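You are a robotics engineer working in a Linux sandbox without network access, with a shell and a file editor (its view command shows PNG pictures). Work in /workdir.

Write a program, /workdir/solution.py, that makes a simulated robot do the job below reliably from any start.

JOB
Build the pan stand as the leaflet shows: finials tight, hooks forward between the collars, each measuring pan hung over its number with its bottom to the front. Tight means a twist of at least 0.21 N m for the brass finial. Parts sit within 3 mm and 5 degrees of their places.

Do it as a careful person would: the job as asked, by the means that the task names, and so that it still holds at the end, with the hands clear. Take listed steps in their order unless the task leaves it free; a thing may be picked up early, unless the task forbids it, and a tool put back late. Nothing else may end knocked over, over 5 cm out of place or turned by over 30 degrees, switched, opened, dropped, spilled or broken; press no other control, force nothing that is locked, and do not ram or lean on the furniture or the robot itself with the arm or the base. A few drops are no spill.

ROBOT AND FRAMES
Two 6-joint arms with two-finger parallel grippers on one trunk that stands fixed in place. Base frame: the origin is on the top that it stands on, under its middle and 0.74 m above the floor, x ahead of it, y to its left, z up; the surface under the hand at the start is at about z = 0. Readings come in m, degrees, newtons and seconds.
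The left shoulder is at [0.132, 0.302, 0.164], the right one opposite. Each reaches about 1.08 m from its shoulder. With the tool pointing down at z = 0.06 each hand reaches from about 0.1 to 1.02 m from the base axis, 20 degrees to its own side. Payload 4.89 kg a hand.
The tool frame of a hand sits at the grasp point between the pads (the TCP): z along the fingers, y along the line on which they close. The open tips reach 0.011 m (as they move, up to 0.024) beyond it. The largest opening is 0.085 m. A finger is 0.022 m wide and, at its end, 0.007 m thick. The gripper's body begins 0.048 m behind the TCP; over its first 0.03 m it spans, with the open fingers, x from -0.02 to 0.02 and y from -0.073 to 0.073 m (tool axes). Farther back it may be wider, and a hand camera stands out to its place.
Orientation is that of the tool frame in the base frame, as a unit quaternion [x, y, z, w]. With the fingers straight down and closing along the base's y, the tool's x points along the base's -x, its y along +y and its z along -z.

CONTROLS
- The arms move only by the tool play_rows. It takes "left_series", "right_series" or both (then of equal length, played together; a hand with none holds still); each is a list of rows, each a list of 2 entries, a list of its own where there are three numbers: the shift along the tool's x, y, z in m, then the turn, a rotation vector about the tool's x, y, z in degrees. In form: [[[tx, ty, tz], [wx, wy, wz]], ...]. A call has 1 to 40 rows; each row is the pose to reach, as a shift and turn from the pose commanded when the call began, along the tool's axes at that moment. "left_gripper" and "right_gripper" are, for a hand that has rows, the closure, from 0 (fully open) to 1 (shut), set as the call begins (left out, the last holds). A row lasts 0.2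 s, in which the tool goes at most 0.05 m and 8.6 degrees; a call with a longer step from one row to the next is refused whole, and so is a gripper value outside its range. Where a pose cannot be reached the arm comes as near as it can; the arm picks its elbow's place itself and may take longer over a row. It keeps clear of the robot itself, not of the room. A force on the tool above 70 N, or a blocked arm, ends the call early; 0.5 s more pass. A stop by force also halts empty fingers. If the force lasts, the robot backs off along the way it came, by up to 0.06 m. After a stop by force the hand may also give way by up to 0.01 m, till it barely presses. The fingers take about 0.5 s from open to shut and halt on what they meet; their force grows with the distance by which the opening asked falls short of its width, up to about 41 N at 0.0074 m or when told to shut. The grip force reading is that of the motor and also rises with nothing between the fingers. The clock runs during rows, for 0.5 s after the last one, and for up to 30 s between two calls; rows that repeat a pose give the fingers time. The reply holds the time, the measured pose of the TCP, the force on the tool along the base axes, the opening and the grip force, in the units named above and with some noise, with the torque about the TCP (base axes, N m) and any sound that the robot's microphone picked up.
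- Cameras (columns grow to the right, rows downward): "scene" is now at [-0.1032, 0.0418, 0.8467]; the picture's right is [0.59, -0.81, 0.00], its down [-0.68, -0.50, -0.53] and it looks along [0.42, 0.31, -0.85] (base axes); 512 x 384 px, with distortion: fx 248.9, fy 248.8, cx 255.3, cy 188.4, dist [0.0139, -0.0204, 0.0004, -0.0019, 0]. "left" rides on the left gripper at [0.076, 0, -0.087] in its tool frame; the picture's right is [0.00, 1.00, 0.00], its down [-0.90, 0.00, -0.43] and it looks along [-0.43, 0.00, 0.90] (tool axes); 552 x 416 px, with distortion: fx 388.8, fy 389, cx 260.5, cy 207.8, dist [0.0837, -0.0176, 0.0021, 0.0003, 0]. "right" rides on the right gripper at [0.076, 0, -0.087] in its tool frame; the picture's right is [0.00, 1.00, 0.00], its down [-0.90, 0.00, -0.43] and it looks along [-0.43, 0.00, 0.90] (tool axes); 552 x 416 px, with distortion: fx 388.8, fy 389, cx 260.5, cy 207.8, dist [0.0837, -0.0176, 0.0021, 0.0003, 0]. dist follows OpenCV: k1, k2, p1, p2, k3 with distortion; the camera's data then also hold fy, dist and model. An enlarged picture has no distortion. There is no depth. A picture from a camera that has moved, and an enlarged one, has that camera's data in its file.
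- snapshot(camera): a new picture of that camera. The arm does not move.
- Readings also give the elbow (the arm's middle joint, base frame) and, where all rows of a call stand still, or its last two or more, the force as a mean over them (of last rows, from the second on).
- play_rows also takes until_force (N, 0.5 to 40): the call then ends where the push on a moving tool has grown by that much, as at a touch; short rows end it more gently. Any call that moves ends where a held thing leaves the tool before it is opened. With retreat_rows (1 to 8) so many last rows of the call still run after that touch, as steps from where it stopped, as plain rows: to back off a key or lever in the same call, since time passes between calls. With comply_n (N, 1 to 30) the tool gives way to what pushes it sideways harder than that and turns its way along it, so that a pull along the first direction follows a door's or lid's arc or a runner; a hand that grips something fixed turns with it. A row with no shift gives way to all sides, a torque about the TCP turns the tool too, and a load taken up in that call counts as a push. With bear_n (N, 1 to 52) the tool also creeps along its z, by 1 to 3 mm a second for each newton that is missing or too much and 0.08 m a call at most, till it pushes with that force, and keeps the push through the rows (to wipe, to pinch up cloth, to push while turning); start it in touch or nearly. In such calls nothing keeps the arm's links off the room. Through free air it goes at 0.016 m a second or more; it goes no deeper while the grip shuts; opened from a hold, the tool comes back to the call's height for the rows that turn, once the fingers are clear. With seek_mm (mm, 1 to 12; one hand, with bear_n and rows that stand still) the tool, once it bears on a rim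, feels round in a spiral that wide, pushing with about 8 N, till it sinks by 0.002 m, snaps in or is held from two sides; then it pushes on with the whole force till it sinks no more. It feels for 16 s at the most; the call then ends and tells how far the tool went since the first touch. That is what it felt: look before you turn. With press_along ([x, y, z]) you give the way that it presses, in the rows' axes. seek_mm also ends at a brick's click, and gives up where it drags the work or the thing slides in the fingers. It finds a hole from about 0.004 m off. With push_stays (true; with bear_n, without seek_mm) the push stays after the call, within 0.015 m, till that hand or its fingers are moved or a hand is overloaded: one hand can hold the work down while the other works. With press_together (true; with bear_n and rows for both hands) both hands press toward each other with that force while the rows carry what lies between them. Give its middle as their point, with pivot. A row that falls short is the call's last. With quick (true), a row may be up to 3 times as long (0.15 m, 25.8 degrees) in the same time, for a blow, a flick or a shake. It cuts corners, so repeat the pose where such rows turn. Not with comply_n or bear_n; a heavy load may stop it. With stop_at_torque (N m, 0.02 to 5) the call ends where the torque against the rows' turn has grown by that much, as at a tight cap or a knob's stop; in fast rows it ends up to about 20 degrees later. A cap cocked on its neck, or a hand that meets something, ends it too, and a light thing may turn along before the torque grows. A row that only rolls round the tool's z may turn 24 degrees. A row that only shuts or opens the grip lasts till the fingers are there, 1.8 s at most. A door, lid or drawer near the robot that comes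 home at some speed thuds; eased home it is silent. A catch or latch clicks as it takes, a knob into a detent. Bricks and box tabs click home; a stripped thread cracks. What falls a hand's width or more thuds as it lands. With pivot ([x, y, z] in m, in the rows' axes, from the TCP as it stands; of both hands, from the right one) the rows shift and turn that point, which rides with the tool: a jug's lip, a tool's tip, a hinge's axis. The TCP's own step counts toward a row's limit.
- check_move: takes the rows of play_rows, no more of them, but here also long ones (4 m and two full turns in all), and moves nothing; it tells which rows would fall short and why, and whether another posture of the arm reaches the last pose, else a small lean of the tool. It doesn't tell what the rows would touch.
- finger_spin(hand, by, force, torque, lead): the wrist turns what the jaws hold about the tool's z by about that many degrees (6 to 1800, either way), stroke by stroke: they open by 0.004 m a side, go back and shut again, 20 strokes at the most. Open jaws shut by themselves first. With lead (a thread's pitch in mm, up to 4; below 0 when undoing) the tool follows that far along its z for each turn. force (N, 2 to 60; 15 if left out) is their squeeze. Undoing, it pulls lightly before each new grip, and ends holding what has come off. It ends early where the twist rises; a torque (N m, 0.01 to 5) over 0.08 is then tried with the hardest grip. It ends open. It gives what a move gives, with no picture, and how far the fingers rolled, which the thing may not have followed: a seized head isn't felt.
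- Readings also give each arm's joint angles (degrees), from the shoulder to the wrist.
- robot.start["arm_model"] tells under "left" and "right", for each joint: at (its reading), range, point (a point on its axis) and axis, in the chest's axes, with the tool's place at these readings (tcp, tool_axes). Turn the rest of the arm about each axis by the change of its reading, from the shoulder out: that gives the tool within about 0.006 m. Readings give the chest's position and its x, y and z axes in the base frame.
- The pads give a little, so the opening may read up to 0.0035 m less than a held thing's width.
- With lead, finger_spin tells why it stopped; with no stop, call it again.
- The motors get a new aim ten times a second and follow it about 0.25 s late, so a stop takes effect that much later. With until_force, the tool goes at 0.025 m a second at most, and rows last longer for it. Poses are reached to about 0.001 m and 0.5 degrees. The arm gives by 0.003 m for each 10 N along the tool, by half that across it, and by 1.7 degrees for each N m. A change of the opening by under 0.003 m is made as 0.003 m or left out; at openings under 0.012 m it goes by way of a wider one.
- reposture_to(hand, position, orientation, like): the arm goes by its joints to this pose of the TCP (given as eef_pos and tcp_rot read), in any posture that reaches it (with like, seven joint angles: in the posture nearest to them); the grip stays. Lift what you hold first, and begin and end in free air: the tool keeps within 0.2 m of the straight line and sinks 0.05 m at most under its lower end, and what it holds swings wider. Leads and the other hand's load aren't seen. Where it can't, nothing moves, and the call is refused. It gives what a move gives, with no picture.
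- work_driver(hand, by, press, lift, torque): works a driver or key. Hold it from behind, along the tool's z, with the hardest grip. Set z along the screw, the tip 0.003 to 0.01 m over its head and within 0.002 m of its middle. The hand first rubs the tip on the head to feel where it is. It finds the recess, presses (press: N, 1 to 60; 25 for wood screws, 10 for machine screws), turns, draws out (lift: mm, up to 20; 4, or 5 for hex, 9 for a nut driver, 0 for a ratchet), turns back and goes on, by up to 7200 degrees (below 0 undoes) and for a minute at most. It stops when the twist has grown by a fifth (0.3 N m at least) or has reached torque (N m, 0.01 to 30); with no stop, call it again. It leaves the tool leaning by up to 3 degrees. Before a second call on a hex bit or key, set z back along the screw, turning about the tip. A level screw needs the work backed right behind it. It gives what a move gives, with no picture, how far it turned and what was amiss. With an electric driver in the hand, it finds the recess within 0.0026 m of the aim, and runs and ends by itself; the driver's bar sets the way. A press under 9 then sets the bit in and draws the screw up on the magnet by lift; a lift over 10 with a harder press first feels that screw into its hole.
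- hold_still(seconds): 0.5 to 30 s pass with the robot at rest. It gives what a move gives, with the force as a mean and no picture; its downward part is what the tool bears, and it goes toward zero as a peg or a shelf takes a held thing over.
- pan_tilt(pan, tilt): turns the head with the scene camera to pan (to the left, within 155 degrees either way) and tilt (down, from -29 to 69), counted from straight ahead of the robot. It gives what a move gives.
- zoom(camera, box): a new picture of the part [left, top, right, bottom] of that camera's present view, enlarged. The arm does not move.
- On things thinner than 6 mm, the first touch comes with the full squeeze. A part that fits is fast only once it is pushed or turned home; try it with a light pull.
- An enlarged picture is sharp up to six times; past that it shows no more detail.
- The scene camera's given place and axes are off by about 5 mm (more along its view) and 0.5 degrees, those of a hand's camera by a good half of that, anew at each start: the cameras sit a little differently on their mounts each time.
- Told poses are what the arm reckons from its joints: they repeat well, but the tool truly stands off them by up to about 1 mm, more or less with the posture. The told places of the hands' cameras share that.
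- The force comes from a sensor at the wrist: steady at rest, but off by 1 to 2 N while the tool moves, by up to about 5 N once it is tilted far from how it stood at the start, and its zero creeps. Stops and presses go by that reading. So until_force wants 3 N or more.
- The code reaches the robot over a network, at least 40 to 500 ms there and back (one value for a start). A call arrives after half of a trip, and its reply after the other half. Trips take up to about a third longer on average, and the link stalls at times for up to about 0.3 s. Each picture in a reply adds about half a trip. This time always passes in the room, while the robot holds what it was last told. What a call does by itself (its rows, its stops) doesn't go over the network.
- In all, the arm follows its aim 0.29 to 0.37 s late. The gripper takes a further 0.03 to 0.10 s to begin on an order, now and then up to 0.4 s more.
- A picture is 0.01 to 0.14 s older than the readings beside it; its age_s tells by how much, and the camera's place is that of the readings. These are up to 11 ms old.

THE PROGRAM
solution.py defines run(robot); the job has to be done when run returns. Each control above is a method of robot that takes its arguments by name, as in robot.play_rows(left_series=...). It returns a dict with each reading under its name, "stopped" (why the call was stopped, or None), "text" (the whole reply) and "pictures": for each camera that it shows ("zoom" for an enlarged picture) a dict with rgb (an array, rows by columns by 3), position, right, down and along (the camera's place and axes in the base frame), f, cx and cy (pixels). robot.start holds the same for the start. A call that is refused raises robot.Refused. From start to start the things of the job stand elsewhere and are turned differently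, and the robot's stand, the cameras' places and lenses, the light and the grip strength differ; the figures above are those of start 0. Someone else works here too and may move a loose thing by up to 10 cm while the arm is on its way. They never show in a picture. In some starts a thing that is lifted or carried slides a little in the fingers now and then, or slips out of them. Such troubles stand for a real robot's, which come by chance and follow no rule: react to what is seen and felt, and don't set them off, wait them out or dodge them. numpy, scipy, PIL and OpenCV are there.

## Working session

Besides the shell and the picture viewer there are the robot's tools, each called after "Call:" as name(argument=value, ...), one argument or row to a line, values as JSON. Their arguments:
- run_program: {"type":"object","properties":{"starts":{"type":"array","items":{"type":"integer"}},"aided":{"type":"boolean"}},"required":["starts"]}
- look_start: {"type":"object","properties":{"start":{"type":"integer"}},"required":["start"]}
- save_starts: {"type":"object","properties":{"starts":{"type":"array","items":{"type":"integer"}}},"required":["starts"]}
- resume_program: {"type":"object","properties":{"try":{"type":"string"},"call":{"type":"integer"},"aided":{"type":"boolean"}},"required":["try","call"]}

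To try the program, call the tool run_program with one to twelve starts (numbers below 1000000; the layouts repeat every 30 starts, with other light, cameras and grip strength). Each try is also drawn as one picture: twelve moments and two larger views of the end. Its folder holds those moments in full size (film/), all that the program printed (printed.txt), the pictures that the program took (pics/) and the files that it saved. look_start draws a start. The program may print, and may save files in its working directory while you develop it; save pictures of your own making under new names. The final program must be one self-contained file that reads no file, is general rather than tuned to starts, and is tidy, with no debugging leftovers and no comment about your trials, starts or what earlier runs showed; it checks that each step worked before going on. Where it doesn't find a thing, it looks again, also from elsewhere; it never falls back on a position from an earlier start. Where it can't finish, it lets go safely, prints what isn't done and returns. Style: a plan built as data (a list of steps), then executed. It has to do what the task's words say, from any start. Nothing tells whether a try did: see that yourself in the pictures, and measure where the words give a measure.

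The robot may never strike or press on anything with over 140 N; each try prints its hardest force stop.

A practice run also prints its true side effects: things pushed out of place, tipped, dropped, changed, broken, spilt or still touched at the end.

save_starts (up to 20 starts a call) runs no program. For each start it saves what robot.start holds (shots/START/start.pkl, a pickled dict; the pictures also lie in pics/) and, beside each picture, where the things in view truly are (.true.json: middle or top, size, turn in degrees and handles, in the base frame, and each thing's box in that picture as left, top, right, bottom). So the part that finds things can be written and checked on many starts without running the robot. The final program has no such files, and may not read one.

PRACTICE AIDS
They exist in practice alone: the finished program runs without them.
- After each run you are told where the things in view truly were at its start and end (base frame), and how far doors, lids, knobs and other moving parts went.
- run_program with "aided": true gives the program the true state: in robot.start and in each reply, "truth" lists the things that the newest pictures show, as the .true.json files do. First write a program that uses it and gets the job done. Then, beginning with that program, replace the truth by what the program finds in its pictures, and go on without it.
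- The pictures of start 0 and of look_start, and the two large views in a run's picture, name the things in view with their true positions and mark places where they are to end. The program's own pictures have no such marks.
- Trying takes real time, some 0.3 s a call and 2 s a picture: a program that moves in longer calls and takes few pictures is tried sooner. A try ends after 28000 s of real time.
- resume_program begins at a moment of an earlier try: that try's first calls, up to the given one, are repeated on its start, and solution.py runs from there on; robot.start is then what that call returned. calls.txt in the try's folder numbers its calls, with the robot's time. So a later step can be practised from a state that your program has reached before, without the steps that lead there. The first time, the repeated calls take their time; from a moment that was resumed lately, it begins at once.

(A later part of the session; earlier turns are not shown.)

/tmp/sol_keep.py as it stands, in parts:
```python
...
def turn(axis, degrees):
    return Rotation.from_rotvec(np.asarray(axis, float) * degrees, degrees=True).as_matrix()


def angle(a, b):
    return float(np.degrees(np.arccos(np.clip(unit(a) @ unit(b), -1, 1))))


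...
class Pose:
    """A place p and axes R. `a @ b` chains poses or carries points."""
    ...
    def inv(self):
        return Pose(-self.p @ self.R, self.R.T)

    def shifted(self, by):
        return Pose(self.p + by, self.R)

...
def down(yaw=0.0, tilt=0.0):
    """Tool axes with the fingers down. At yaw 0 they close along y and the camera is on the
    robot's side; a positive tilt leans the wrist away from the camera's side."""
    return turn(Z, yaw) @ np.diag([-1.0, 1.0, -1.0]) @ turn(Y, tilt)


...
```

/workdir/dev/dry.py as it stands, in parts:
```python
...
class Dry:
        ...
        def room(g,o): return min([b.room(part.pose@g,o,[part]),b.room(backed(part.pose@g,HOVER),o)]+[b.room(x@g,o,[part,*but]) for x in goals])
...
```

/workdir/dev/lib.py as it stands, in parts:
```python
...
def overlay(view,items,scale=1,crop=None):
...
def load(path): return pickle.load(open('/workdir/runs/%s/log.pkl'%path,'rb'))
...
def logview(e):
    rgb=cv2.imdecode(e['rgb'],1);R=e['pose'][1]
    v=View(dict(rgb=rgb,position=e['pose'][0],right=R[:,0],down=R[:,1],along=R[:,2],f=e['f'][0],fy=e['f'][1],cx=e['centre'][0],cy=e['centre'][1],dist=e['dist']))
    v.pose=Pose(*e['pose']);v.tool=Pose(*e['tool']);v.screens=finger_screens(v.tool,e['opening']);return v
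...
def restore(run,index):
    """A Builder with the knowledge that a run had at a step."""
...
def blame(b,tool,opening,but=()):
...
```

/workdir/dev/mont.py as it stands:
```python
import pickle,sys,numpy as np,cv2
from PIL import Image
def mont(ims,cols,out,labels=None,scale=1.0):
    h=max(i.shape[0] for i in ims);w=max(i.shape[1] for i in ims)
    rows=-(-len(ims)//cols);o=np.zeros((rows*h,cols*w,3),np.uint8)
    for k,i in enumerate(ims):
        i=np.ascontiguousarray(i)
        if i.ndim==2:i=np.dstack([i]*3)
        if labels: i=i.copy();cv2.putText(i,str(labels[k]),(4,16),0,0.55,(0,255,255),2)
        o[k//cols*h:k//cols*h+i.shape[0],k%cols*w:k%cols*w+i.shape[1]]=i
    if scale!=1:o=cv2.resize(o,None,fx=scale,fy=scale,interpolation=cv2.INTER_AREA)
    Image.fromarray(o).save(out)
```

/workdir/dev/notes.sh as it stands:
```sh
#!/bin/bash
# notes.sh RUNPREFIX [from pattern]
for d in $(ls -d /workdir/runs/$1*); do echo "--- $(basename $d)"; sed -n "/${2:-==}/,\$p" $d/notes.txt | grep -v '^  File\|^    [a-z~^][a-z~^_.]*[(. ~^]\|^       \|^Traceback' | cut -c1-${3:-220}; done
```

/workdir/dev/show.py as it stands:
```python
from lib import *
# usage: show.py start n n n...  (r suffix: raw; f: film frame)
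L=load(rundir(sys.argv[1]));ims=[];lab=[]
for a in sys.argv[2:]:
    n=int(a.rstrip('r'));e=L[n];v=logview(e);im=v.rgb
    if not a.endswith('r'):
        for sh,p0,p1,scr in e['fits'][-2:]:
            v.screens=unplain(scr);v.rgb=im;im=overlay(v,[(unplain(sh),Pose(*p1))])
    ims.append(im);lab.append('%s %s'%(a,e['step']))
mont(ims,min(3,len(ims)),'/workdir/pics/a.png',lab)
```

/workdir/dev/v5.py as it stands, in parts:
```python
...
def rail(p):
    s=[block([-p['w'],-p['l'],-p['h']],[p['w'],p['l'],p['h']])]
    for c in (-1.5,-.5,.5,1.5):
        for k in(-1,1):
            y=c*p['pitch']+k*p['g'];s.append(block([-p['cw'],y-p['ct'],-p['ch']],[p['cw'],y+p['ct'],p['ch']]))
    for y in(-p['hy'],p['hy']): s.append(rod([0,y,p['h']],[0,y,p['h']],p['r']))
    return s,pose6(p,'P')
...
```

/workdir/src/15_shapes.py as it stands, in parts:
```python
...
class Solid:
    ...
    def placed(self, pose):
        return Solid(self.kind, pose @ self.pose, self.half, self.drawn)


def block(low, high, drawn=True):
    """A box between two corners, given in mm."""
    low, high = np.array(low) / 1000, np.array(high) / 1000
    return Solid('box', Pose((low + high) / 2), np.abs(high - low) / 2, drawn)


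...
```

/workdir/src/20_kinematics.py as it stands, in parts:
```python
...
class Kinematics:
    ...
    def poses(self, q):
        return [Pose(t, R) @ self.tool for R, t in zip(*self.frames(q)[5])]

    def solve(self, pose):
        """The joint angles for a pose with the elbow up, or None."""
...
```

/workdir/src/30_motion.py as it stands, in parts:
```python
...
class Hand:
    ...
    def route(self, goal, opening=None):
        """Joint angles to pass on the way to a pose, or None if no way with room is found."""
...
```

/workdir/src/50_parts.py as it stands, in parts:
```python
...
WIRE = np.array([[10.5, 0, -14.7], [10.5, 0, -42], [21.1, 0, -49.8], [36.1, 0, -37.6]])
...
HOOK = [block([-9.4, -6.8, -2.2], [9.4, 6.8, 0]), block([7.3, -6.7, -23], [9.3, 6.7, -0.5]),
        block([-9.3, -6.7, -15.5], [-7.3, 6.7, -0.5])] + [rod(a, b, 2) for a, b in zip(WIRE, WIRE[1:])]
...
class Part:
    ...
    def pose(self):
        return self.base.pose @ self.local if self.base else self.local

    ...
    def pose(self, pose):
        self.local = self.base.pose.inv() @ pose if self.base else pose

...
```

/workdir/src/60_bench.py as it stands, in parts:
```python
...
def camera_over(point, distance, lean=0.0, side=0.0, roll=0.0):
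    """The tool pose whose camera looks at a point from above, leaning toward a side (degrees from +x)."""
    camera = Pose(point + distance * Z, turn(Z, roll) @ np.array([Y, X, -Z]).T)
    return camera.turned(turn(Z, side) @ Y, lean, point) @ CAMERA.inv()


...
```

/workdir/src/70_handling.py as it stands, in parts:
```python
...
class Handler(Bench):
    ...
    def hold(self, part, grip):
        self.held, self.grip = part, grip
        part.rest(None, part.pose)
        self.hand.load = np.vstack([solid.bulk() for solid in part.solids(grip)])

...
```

```bash
cd /workdir && dev/notes.sh 034_start98 "== 9" 170 | head -50; dev/notes.sh 034_start106 "== 2" 150 | head -30;  dev/notes.sh 034_start92 "== 12" 200
```

```text
--- 034_start98
== 9 post 2 #102 t=221
   refit post 2 [35] 0.84  [-0.4  0.   0. ] mm [-0.03  0.13 -0.02] deg
   refit post 2 [36] 0.59  [1.  0.3 0. ] mm [-0.18 -0.19  0.09] deg
   refit post 2 [35, 36] 0.65  [ 0.1  0.1 -0. ] mm [ 0.56 -0.05  0.03] deg
   inspect 40 [0.31 0.23 0.2  0.34 0.31] [15.6 -0.   2.9] mm [ 0.02 -3.31 -0.04] deg
   #119 play_rows | stopped in row 6 (left hand): touch
   #120 play_rows | stopped in row 7 (left hand): touch
   #123 play_rows | stopped in row 8 (left hand): touch
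   #126 play_rows | stopped in row 6 (left hand): touch
   #129 play_rows | stopped in row 6 (left hand): touch
   #132 play_rows | stopped in row 6 (left hand): touch
   #135 play_rows | stopped in row 6 (left hand): touch
   #138 play_rows | stopped in row 11 (left hand): touch
post 2: the post 2 does not go into its place
== 9 post 2 #140 t=289
   inspect 44 [0.28 0.28 0.27 0.2  0.28] [0. 0. 0.] mm [0. 0. 0.] deg
post 2: the post 2 is not in the fingers as it should be
   #150 play_rows | stopped in row 9 (left hand): touch
== 9 post 2 #152 t=313
   refit post 2 [45] 0.10 FAILED [-1.2 -0.6  0. ] mm [-1.13 -2.22  1.1 ] deg
   spot post 2 [45] [0.32 0.24 0.23] FAILED
   spot post 2 [46] [0.4  0.26 0.2 ] [402.1  27.3  12. ] mm [ 4.68 -0.09 -0.32] deg
   refit post 2 [47] 0.16 FAILED [1.  0.8 0. ] mm [-1.07 -0.04 -2.71] deg
   spot post 2 [47] [0.26 0.24 0.14] FAILED
   spot post 2 [48] [0.3  0.22 0.22] FAILED
   spot post 2 [49] [0.45 0.21 0.12] [476.4  34.3  12. ] mm [15.07 -0.09 -0.12] deg
   refit post 2 [50] 0.24 FAILED [ 0. -0. -0.] mm [0.07 0.33 0.01] deg
   spot post 2 [50] [0.27 0.26 0.25] FAILED
   spot post 2 [51] [0.45 0.43 0.43] [491.6  38.1  12. ] mm [-45.01   0.2   -0.03] deg
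   refit post 2 [52] 0.24 FAILED [-0.4  0.3 -0. ] mm [-0.06 -0.78 -0.5 ] deg
   spot post 2 [52] [0.25 0.24 0.23] FAILED
   spot post 2 [53] [0.45 0.37 0.21] [499.4  40.3  12. ] mm [-27.28   0.09  -0.07] deg
   refit post 2 [54] 0.10 FAILED [0.5 0.1 0. ] mm [0.22 1.59 0.06] deg
   spot post 2 [54] [0.26 0.24 0.21] FAILED
   spot post 2 [55] [0.45 0.2  0.16] [502.4  41.4  12. ] mm [-3.18  0.24  0.03] deg
post 2: the fingers did not get round the post 2
== 9 post 2 #176 t=343
   refit post 2 [56] 0.09 FAILED [0.6 0.3 0. ] mm [ 0.69  0.06 -0.7 ] deg
   spot post 2 [56] [0.24 0.22 0.22] FAILED
   spot post 2 [57] [0.2  0.14 0.13] FAILED
   spot post 2 [58] [0.24 0.17 0.17] FAILED
   spot post 2 [59] [0.24 0.23 0.17] FAILED
   spot post 2 [60] [0.2  0.19 0.15] FAILED
   spot post 2 [61] [0.46 0.45 0.45] [481.   42.5  12. ] mm [ 2.98 -0.09  0.12] deg
   refit post 2 [62] 0.27 FAILED [-0.4  0.4 -0. ] mm [-0.05 -0.52 -0.46] deg
   spot post 2 [62] [0.28 0.27 0.26] FAILED
   spot post 2 [63] [0.46 0.43 0.42] [495.3  42.6  12. ] mm [38.99 -0.12 -0.01] deg
   refit post 2 [64] 0.22 FAILED [-0.3  0.8  0. ] mm [-0.3  -1.04 -0.75] deg
   spot post 2 [64] [0.23 0.23 0.23] FAILED
--- 034_start106
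== 2 finding the parts #4 t=12
   spot hook board [0, 1] [0.57 0.27 0.26] [333.3 229.   -4.6] mm [-2.64 -0.03 -0.08] deg
   spot finial 1 [0, 1] [0.81 0.74 0.49] [424.8 174.3  12. ] mm [0. 0. 0.] deg
   spot finial 2 [0, 1] [0.7  0.63 0.34] [429.  276.4  12. ] mm [0. 0. 0.] deg
   spot foot [0, 1, 2, 3] [0.52 0.3  0.22] [245.4 563.3   0. ] mm [0.03 0.   0.  ] deg
   spot rail [0, 1, 2, 3] [0.43 0.43 0.43] [454.9 570.8  25.5] mm [-5.33 -0.8   2.33] deg
   spot rail board [0, 1, 2, 3] [0.57 0.36 0.28] [454.1 571.   -0.3] mm [-5.05  0.03  0.74] deg
   spot pan board [0, 1, 2, 3] [0.82 0.63 0.63] [327.3 913.8   0.2] mm [-2.04 -0.02  0.08] deg
   spot 25 ml pan [0, 1, 2, 3] [0.52 0.52 0.52] [279.8 867.9  36.1] mm [177.43   0.     0.  ] deg
   spot 40 ml pan [0, 1, 2, 3] [0.35 0.29 0.27] FAILED
finding the parts: the 40 ml pan is not to be seen
== 2 finding the parts #12 t=27
   spot hook board [4, 5] [0.54 0.26 0.24] [333.1 229.   -4.3] mm [-2.61 -0.08 -0.31] deg
   spot finial 1 [4, 5] [0.82 0.73 0.3 ] [424.8 174.2  12. ] mm [0. 0. 0.] deg
   spot finial 2 [4, 5] [0.71 0.67 0.37] [428.5 276.9  12. ] mm [0. 0. 0.] deg
   spot foot [4, 5, 6, 7] [0.51 0.3  0.26] [245.8 563.2   0. ] mm [-0.17  0.    0.  ] deg
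   spot rail [4, 5, 6, 7] [0.42 0.42 0.42] [454.9 570.9  24.3] mm [-5.36 -1.09  2.49] deg
   spot rail board [4, 5, 6, 7] [0.56 0.35 0.3 ] [454.2 571.   -0.3] mm [-5.02 -0.06  0.47] deg
   spot pan board [4, 5, 6, 7] [0.82 0.63 0.63] [327.6 913.7  -0. ] mm [-2.05 -0.08  0.07] deg
   spot 25 ml pan [4, 5, 6, 7] [0.52 0.52 0.52] [280.3 867.4  36.1] mm [177.25   0.     0.  ] deg
   spot 40 ml pan [4, 5, 6, 7] [0.35 0.33 0.31] FAILED
finding the parts: the 40 ml pan is not to be seen
== 2 finding the parts #20 t=59
   spot hook board [8, 9] [0.56 0.34 0.27] [333.2 229.2  -4.1] mm [-2.69 -0.05 -0.01] deg
   spot finial 1 [8, 9] [0.81 0.75 0.46] [424.7 174.5  12. ] mm [0. 0. 0.] deg
   spot finial 2 [8, 9] [0.7  0.63 0.32] [428.7 276.5  12. ] mm [0. 0. 0.] deg
   spot foot [8, 9, 10, 11] [0.59 0.3  0.27] [245.3 566.9   0. ] mm [0.05 0.   0.  ] deg
   spot rail [8, 9, 10, 11] [0.43 0.43 0.43] [455.1 570.7  25.2] mm [-5.34 -1.06  2.7 ] deg
   spot rail board [8, 9, 10, 11] [0.56 0.36 0.28] [454.  571.1  -0.7] mm [-4.94  0.02  0.64] deg
--- 034_start92
== 12 finial 2 #177 t=550
   refit post 2 [62, 63] 0.72  [ 0. -0.  0.] mm [-0.    0.03  0.14] deg
   refit finial 2 [64] 0.94  [0.3 0.3 0. ] mm [0. 0. 0.] deg
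   refit finial 2 [65] 0.80  [-0.   0.1  0. ] mm [0. 0. 0.] deg
   refit finial 2 [64, 65] 0.86  [ 0.  -0.1  0. ] mm [0. 0. 0.] deg
   #190 play_rows | stopped in row 10 (left hand): touch
   refit finial 2 [66] 0.85  [-0.5 -0.5  0. ] mm [0. 0. 0.] deg
   refit finial 2 [67] 0.83  [-0.1  0.1  0. ] mm [0. 0. 0.] deg
   refit finial 2 [66, 67] 0.83  [ 0. -0.  0.] mm [0. 0. 0.] deg
   #201 play_rows | heard: thud stopped in row 36 (left hand): the held thing left the tool; the commanded pose is now the measured one
   inspect 67 [] [0. 0. 0.] mm [0. 0. 0.] deg
finial 2: what was held has slipped out of the fingers
   SLIP finial 2 hand [421.1 630.5 254. ] mm [ 179.77    0.23 -179.89] deg part [421.2 630.4 227.8] mm [-0.23 -0.23 -0.11] deg from [476.1 133.8  12. ] mm [0. 0. 0.] deg
```

```bash
cd /workdir/dev && python3 show.py 034_start98 36 37r 39 40 34r 33r && cp ../pics/a.png ../pics/b.png && python3 show.py 034_start106 2r 3r
```

```text
(no output)
```

View /workdir/pics/b.png

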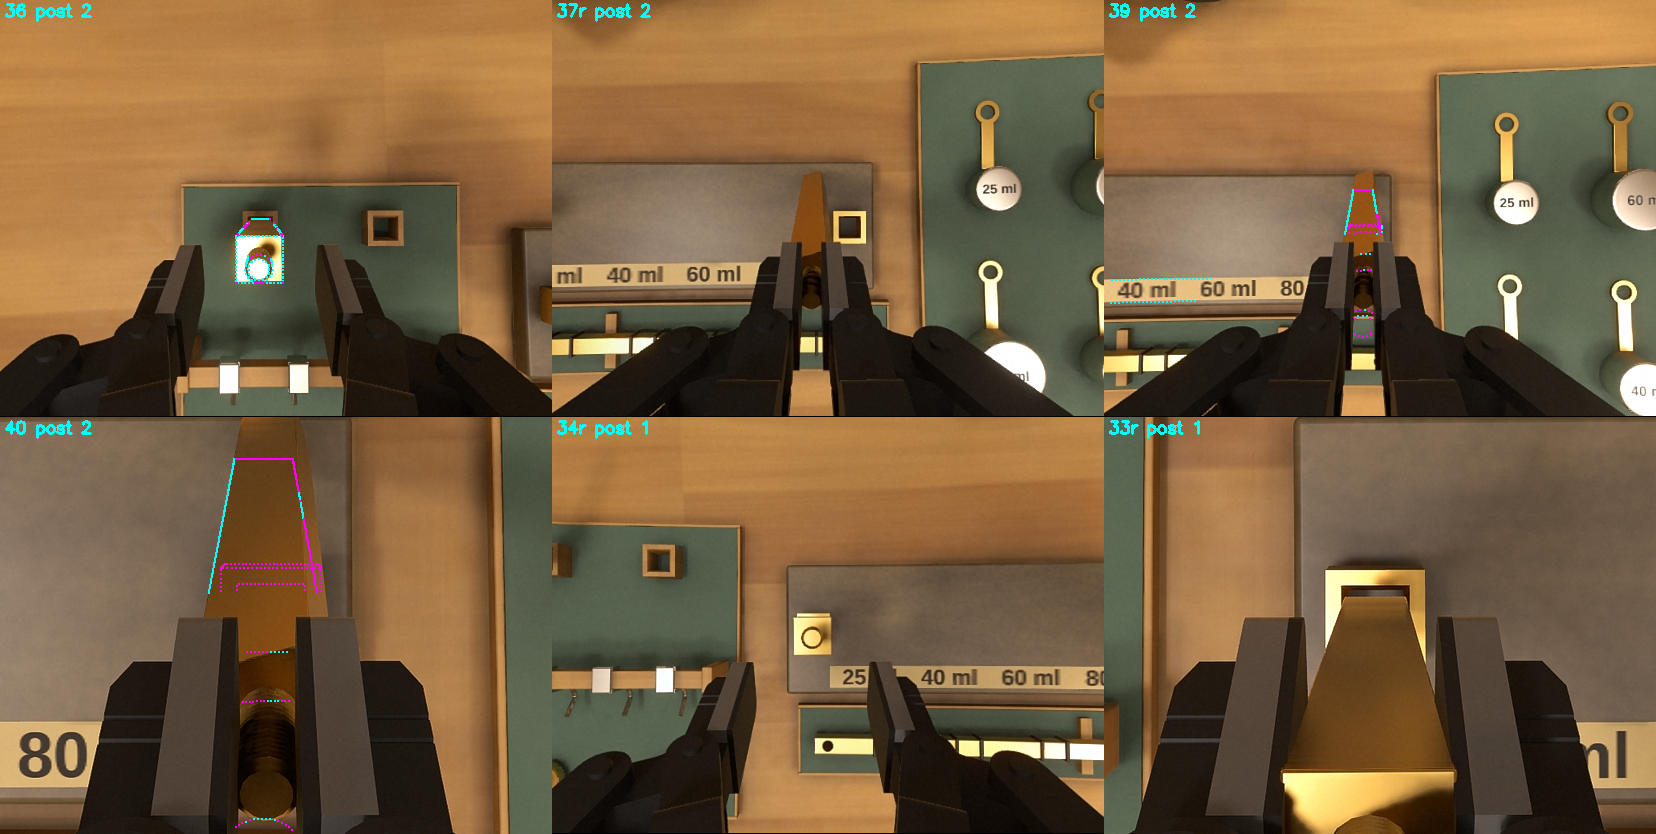

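View /workdir/pics/a.png

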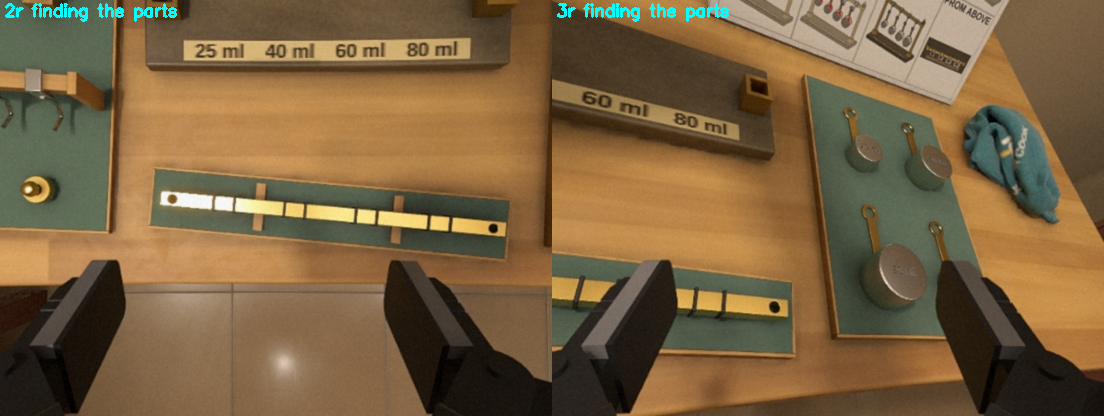

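```bash
cd /workdir/dev && cat > v51.py <<'EOF'
from lib import *
b=restore('034_start106',2)
L=load('034_start106');known=L[-1]['parts']
for n,p in known.items(): b.parts[n].pose=Pose(*p)
board=b.parts['pan board'].pose;edge=[board.p[0]-0.205,0.54,0]
b.fixtures+=[block([-120,0,0],[0,1000,300]).placed(Pose(edge,turn(Y,-25))),block([-600,0,0],[-125,1000,272]).placed(Pose(edge))]
print(b.wall)
for d in(0.38,0.3,0.24):
  for lean in((0,0),(15,0),(28,0),(28,-90),(42,-90),(28,-45)):
    t=camera_over(np.array([0.37,0.914,0.04]),d,*lean);print(d,lean,round(b.room(t,0.085),3),blame(b,t,0.085))
# hook path
b=restore('034_start91',14);h=b.parts['hook 3'];board=b.parts['hook board'].pose
grip=(Pose(R=down(90,35))@Pose([0.0045,0,-0.0191]));tool=h.pose.shifted(0.04*Z)@grip
b.hand.pose=b.hand.aim=tool;b.hand.q=b.hand.kin.solve(tool);b.hand.opening=0.019;b.hold(h,grip.inv())
over=b.rail.pose@Pose([0.02,-0.026,0.043]);way=b.hand.route(over@grip)
for a,c in zip(way,way[1:]):
    for T in b.hand.kin.poses(np.linspace(a,c,9))[:6]:
        if np.abs(a-c).max()>1: print('wire low in board',(board.inv()@T@grip.inv()@(WIRE[1]/1000))*1000)
EOF
python3 v51.py
```

```text
-0.27999999999999986
0.38 (0, 0) -0.005 post 1 -5, self 30
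0.38 (15, 0) -0.009 post 1 -9, self 12
0.38 (28, 0) -0.005 post 1 -5, self 3
0.38 (28, -90) -0.005 post 1 -5, self -1
0.38 (42, -90) -0.02 self -20, fix0 -20
0.38 (28, -45) -0.007 self -7, fix0 -7
0.3 (0, 0) -0.005 post 1 -5, self 30
0.3 (15, 0) -0.009 post 1 -9, self 11
0.3 (28, 0) -0.007 post 1 -7, self 0
0.3 (28, -90) -0.008 post 1 -8, self -1
0.3 (42, -90) -0.021 self -21, fix0 -21
0.3 (28, -45) -0.012 self -12, fix0 -12
0.24 (0, 0) -0.005 post 1 -5, self 30
0.24 (15, 0) -0.009 post 1 -9, self 10
0.24 (28, 0) -0.008 post 1 -8, self -2
0.24 (28, -90) -0.009 post 1 -9, self -0
0.24 (42, -90) -0.019 self -19, fix0 -19
0.24 (28, -45) -0.015 self -15, fix0 -15
wire low in board [10.584 24.022 72.983]
wire low in board [16.271 23.866 82.937]
wire low in board [21.588 23.755 93.173]
wire low in board [ 26.526  23.69  103.679]
wire low in board [ 31.073  23.668 114.441]
wire low in board [ 35.221  23.691 125.444]
wire low in board [ 45.177  24.019 159.757]
wire low in board [ 59.305  71.912 165.127]
wire low in board [ 65.893 118.461 171.415]
wire low in board [ 65.551 162.438 178.635]
wire low in board [ 59.081 202.764 186.801]
wire low in board [ 47.452 238.54  195.931]
```

```bash
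cd /workdir/dev && python3 show.py 034_start94 80r 83r 84r 108r 111r 112r; grep -n "refit hook . \[\(7[0-9]\|8[0-9]\|10[0-9]\|11[0-9]\)[],]" ../runs/034_start94/notes.txt | cut -c1-110
```

```text
106:   refit hook 4 [71] 0.70  [ 0.2 -0.2  0. ] mm [-0.52 -0.27 -0.09] deg
107:   refit hook 4 [72] 0.56  [-0.  -0.9 -0. ] mm [ 0.79 -0.08  0.09] deg
108:   refit hook 4 [71, 72] 0.63  [ 0.   0.9 -0. ] mm [-0.91 -0.13 -0.15] deg
117:   refit hook 4 [78] 0.39  [0.5 2.1 0. ] mm [-0.7  -0.18 -0.08] deg
119:   refit hook 3 [79] 0.71  [ 0.4 -0.1  0. ] mm [-0.85 -0.52 -0.05] deg
120:   refit hook 3 [80] 0.63  [-0.3 -1.   0. ] mm [ 1.37 -0.5   0.14] deg
121:   refit hook 3 [79, 80] 0.67  [ 0.   0.9 -0. ] mm [-1.32 -0.06 -0.18] deg
140:   refit hook 3 [89] 0.68  [-0.3  1.9  0. ] mm [ 0.22 -0.82  0.01] deg
142:   refit hook 3 [89, 90] 0.60  [-0.1  0.7  0. ] mm [-0.49 -0.01 -0.01] deg
163:   refit hook 3 [100] 0.35  [-0.2 -1.2 -0. ] mm [1.52 0.   0.15] deg
172:   refit hook 3 [106] 0.56  [0.1 0.3 0. ] mm [ 2.14 -0.02  0.18] deg
174:   refit hook 2 [107] 0.47  [ 0.5 -0.   0. ] mm [-0.53 -0.34 -0.06] deg
175:   refit hook 2 [108] 0.36  [ 0.  -0.2 -0. ] mm [ 0.3  -0.42 -0.02] deg
176:   refit hook 2 [107, 108] 0.43  [-0.1  0.1  0. ] mm [-0.01  0.01 -0.06] deg
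184:   refit hook 2 [114] 0.47  [-0.1  2.4  0. ] mm [-0.91 -0.3  -0.03] deg
186:   refit hook 1 [115] 0.40  [0.3 0.1 0. ] mm [-0.34 -0.3  -0.02] deg
187:   refit hook 1 [116] 0.35  [ 0.2 -0.4 -0. ] mm [ 0.12 -0.37  0.04] deg
188:   refit hook 1 [115, 116] 0.42  [-0.2  0.1  0. ] mm [ 0.05 -0.02  0.03] deg
```

View /workdir/pics/a.png

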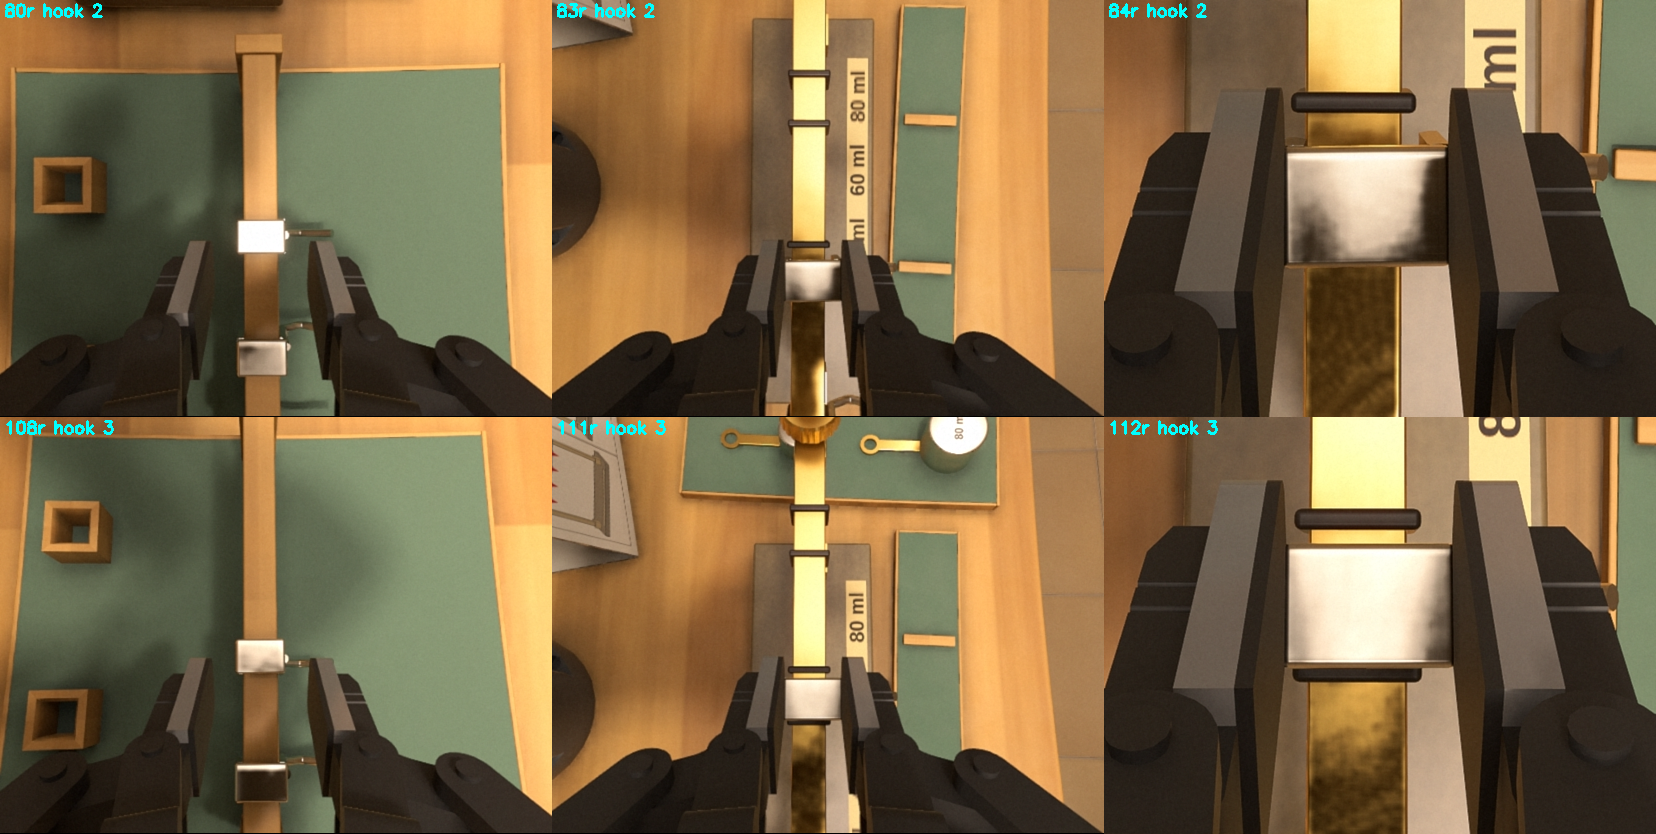

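```bash
cd /workdir/dev && cat > v52.py <<'EOF'
from lib import *
L=load('034_start94');ims=[]
for n in(80,108):
    e=L[n];T=Pose(*e['tool']);print(n,angle(T.R[:,2],-Z),T)
for n in(84,112):
    e=L[n];v=logview(e);G=Pose(*e['grip']);print(n,angle(v.tool.R[:,2],-Z),G.inv(),(v.tool@G))
    v.screens=[];ims.append(overlay(v,[(HOOK,v.tool@G)]))
    sh,p0,p1,scr=e['fits'][1];ims.append(overlay(v,[(HOOK,Pose(*p1))]));print('  ',Pose(*p1))
mont(ims,2,'../pics/a.png')
EOF
python3 v52.py
```

```text
80 27.74072920058395 [392.3  68.1 120.8] mm [ 89.31 -27.74 179.75] deg
108 35.07848501732014 [392.8  15.4 117.7] mm [ 89.61 -35.08 179.61] deg
84 27.995590006698016 [ 0. -5. 19.] mm [  90.  -28. -180.] deg [350.2 367.9 267. ] mm [ 0.39  0.24 -0.01] deg
   [350.5 366.6 261.8] mm [ 0.86  0.25 -4.93] deg
112 34.81927144969532 [ 0.  -7.3 18.2] mm [ 90. -35. 180.] deg [349.  439.7 267.7] mm [ 0.26  0.   -0.18] deg
   [349.  438.7 263.5] mm [ 0.31 -0.    1.8 ] deg
```

View /workdir/pics/a.png

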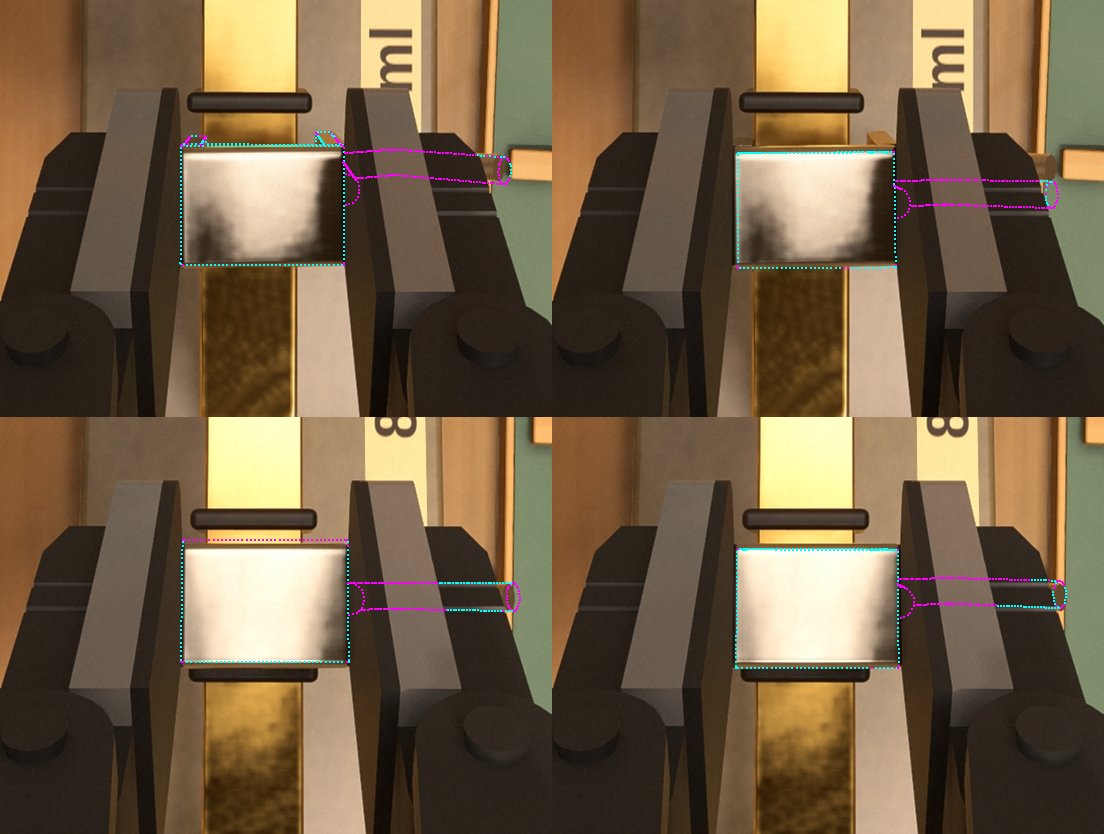

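```bash
cd /workdir && wc -l src/*.py dev/*.py && cat src/10_geometry.py src/15_shapes.py
```

```text
    99 src/10_geometry.py
   118 src/15_shapes.py
    99 src/20_kinematics.py
   146 src/30_motion.py
   205 src/40_vision.py
    95 src/50_parts.py
   191 src/60_bench.py
   164 src/70_handling.py
   368 src/80_job.py
    22 dev/base0.py
    37 dev/base1.py
    20 dev/cam.py
    63 dev/clear.py
   104 dev/debug.py
    83 dev/dry.py
     4 dev/ed.py
    34 dev/explore1.py
    31 dev/kin.py
    23 dev/layouts.py
   111 dev/lib.py
    14 dev/mk.py
    12 dev/mont.py
    10 dev/show.py
    43 dev/t_fine.py
    24 dev/t_prec.py
    48 dev/t_survey.py
     6 dev/v1.py
    15 dev/v10.py
    23 dev/v11.py
    19 dev/v12.py
    10 dev/v13.py
     9 dev/v14.py
     4 dev/v2.py
    17 dev/v20.py
    19 dev/v3.py
    15 dev/v30.py
    12 dev/v31.py
     6 dev/v32.py
    26 dev/v33.py
    18 dev/v34.py
     5 dev/v35.py
    17 dev/v36.py
    21 dev/v4.py
     5 dev/v40.py
    13 dev/v41.py
     6 dev/v42.py
    10 dev/v43.py
     6 dev/v44.py
    26 dev/v45.py
    26 dev/v46.py
    37 dev/v5.py
    17 dev/v50.py
    18 dev/v51.py
     9 dev/v52.py
    43 dev/v6.py
    21 dev/v7.py
    10 dev/v8.py
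    14 dev/v9.py
  2671 total
import itertools

import cv2
import numpy as np
from scipy.spatial.transform import Rotation

X, Y, Z = np.eye(3)


class Trouble(Exception):
    """A step did not work out."""


class Slipped(Trouble):
    """What the hand held has left it."""


# ---------------------------------------------------------------- geometry

def unit(v):
    v = np.asarray(v, float)
    return v / np.linalg.norm(v, axis=-1, keepdims=True)


def turn(axis, degrees):
    return Rotation.from_rotvec(np.asarray(axis, float) * degrees, degrees=True).as_matrix()


def angle(a, b):
    return float(np.degrees(np.arccos(np.clip(unit(a) @ unit(b), -1, 1))))


def wrap(degrees, period=360):
    return (degrees + period / 2) % period - period / 2


class Pose:
    """A place p and axes R. `a @ b` chains poses or carries points."""

    def __init__(self, p=(0, 0, 0), R=None):
        self.p = np.array(p, float)
        self.R = np.eye(3) if R is None else np.array(R, float)

    def __matmul__(self, other):
        if isinstance(other, Pose):
            return Pose(self @ other.p, self.R @ other.R)
        return np.asarray(other, float) @ self.R.T + self.p

    def inv(self):
        return Pose(-self.p @ self.R, self.R.T)

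    def shifted(self, by):
        return Pose(self.p + by, self.R)

    def turned(self, axis, degrees, about=None):
        about = self.p if about is None else about
        R = turn(axis, degrees)
        return Pose(about + R @ (self.p - about), R @ self.R)

    def nudged(self, by):
        """Shifted by by[:3] (mm) and turned by by[3:] (degrees), both in its own axes."""
        return self @ Pose(np.asarray(by[:3]) / 1000, turn(by[3:], 1))

    def toward(self, other, share):
        step = Rotation.from_matrix(self.R.T @ other.R).as_rotvec(degrees=True)
        return Pose(self.p + share * (other.p - self.p), self.R @ turn(step, share))

    def levelled(self, z=0.0):
        return flat([*self.p[:2], z], self.yaw)

    def gap(self, other):
        """Distance (m) and turn (degrees) to another pose."""
        return (float(np.linalg.norm(other.p - self.p)),
                float(np.degrees(Rotation.from_matrix(self.R.T @ other.R).magnitude())))

    @property
    def yaw(self):
        """The heading, read from the y axis so that a roll about it does not matter."""
        return float(np.degrees(np.arctan2(-self.R[0, 1], self.R[1, 1])))

    def __repr__(self):
        turns = Rotation.from_matrix(self.R).as_euler('ZYX', degrees=True)
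        return '%s mm %s deg' % (np.round(self.p * 1000, 1), np.round(turns, 2))


def flat(p, yaw=0.0):
    return Pose(p, turn(Z, yaw))


def down(yaw=0.0, tilt=0.0):
    """Tool axes with the fingers down. At yaw 0 they close along y and the camera is on the
    robot's side; a positive tilt leans the wrist away from the camera's side."""
    return turn(Z, yaw) @ np.diag([-1.0, 1.0, -1.0]) @ turn(Y, tilt)


def balls(a, b, radius):
    """A rod from a to b as rows of x, y, z, radius."""
    count = int(np.linalg.norm(np.subtract(b, a)) / (0.7 * radius)) + 2
    return np.c_[np.linspace(a, b, count), np.full(count, radius)]


# ---------------------------------------------------------------- shapes and their edges

def stroke(corners, step):
    """Points along a run of corners, each with the run's direction there."""
    rows = []
    for a, b in zip(corners, corners[1:]):
        a, b = np.asarray(a, float), np.asarray(b, float)
        count = int(np.clip(np.linalg.norm(b - a) / step, 1, 200))
        rows.append(np.c_[a + np.outer((np.arange(count) + 0.5) / count, b - a), np.tile(unit(b - a), (count, 1))])
    return np.vstack(rows)


def hoop(centre, radius, step, u=X, v=Y):
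    a = np.linspace(0, 2 * np.pi, int(np.clip(2 * np.pi * radius / step, 8, 90)), endpoint=False)[:, None]
    return np.c_[centre + radius * (np.cos(a) * u + np.sin(a) * v), np.cos(a) * v - np.sin(a) * u]


def slab_span(start, way, half):
    """From where to where rays run between the planes at -half and +half."""
    way = np.where(np.abs(way) < 1e-12, 1e-12, way)
    a, b = (-half - start) / way, (half - start) / way
    return np.minimum(a, b), np.maximum(a, b)


def round_span(start, way, radius):
    """From where to where rays run within a radius of the origin."""
    aa = np.maximum((way ** 2).sum(1), 1e-18)
    middle = -(start * way).sum(1) / aa
    inside = radius ** 2 - ((start + middle[:, None] * way) ** 2).sum(1)
    half = np.where(inside > 0, np.sqrt(np.abs(inside) / aa), -1)
    return middle - half, middle + half


class Solid:
    """A box, rod (round its z) or ball in a part's frame. Flat ones are marks that hide nothing."""

    def __init__(self, kind, pose, half, drawn=True):
        self.kind, self.pose, self.half, self.drawn = kind, pose, np.array(half, float), drawn

    def edges(self, eye, step):
        (a, b, h), eye = self.half, self.pose.inv() @ eye
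        levels = {-h, h}
        if self.kind == 'box':
            corners = [(a, b), (-a, b), (-a, -b), (a, -b), (a, b)]
            rows = [stroke([(*c, z) for c in corners], step) for z in levels]
            rows += [stroke([(*c, -h), (*c, h)], step) for c in corners[:4] if h]
        elif self.kind == 'rod':
            rows = [hoop(z * Z, a, step) for z in levels if 2 * a > min(step * 3, h)]
            far = np.hypot(*eye[:2])
            if not h and abs(eye[2]) < 0.35 * far:
                rows = []
            if h and far > a:
                for side in (-1, 1):
                    rim = turn(Z, side * np.degrees(np.arccos(a / far))) @ [*eye[:2] * a / far, 0]
                    rows.append(stroke([rim - h * Z, rim + h * Z], step))
        else:
            share = a / np.linalg.norm(eye)
            u = unit(np.cross(eye, [0.6, 0.8, 0.01]))
            rows = [hoop(eye * share ** 2, a * np.sqrt(1 - share ** 2), step, u, np.cross(unit(eye), u))]
        rows = np.vstack(rows + [np.zeros((0, 6))])
        return np.c_[self.pose @ rows[:, :3], rows[:, 3:] @ self.pose.R.T]

    def hides(self, points, eye):
        half = self.half - 0.00005
        if half[2] <= 0:
            return np.zeros(len(points), bool)
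        start = self.pose.inv() @ points
        way = self.pose.inv() @ eye - start
        near, far = slab_span(start, way, half)
        if self.kind != 'box':
            count = 2 if self.kind == 'rod' else 3
            near[:, 0], far[:, 0] = near[:, 1], far[:, 1] = round_span(start[:, :count], way[:, :count], half[0])
        return np.maximum(near.max(1), 0) < np.minimum(far.min(1), 1)

    def distance(self, points):
        local = np.abs((points - self.pose.p) @ self.pose.R)
        out = local - self.half
        if self.kind == 'ball':
            return np.linalg.norm(local, axis=-1) - self.half[0]
        if self.kind == 'rod':
            out = np.stack([np.hypot(local[..., 0], local[..., 1]) - self.half[0], out[..., 2]], -1)
        return np.linalg.norm(np.maximum(out, 0), axis=-1) + np.minimum(out.max(-1), 0)

    def bulk(self):
        """Balls that roughly fill the solid."""
        k = self.half.argmax()
        radius = np.delete(self.half, k).max()
        end = np.eye(3)[k] * (self.half[k] - 0.7 * radius) * (self.half[k] > radius)
        return balls(self.pose @ -end, self.pose @ end, 1.2 * radius)

    def placed(self, pose):
        return Solid(self.kind, pose @ self.pose, self.half, self.drawn)


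def block(low, high, drawn=True):
    """A box between two corners, given in mm."""
    low, high = np.array(low) / 1000, np.array(high) / 1000
    return Solid('box', Pose((low + high) / 2), np.abs(high - low) / 2, drawn)


def rod(a, b, radius, axis=Z, drawn=True):
    """A round bar from a to b in mm, or a circle about an axis if they are the same."""
    a, b = np.array(a) / 1000, np.array(b) / 1000
    length = np.linalg.norm(b - a)
    R = Rotation.align_vectors([b - a if length else axis], [Z])[0].as_matrix()
    return Solid('rod', Pose((a + b) / 2, R), [radius / 1000, radius / 1000, length / 2], drawn)


def ball(centre, radius):
    return Solid('ball', Pose(np.array(centre) / 1000), [radius / 1000] * 3)


def outline(shape, eye, step):
    """The edge points of a shape that an eye in its frame sees: place, direction, number of the solid."""
    rows = np.vstack([np.insert(solid.edges(eye, step), 6, k, axis=1) for k, solid in enumerate(shape) if solid.drawn])
    return rows[~np.any([solid.hides(rows[:, :3], eye) for solid in shape], axis=0)]
```

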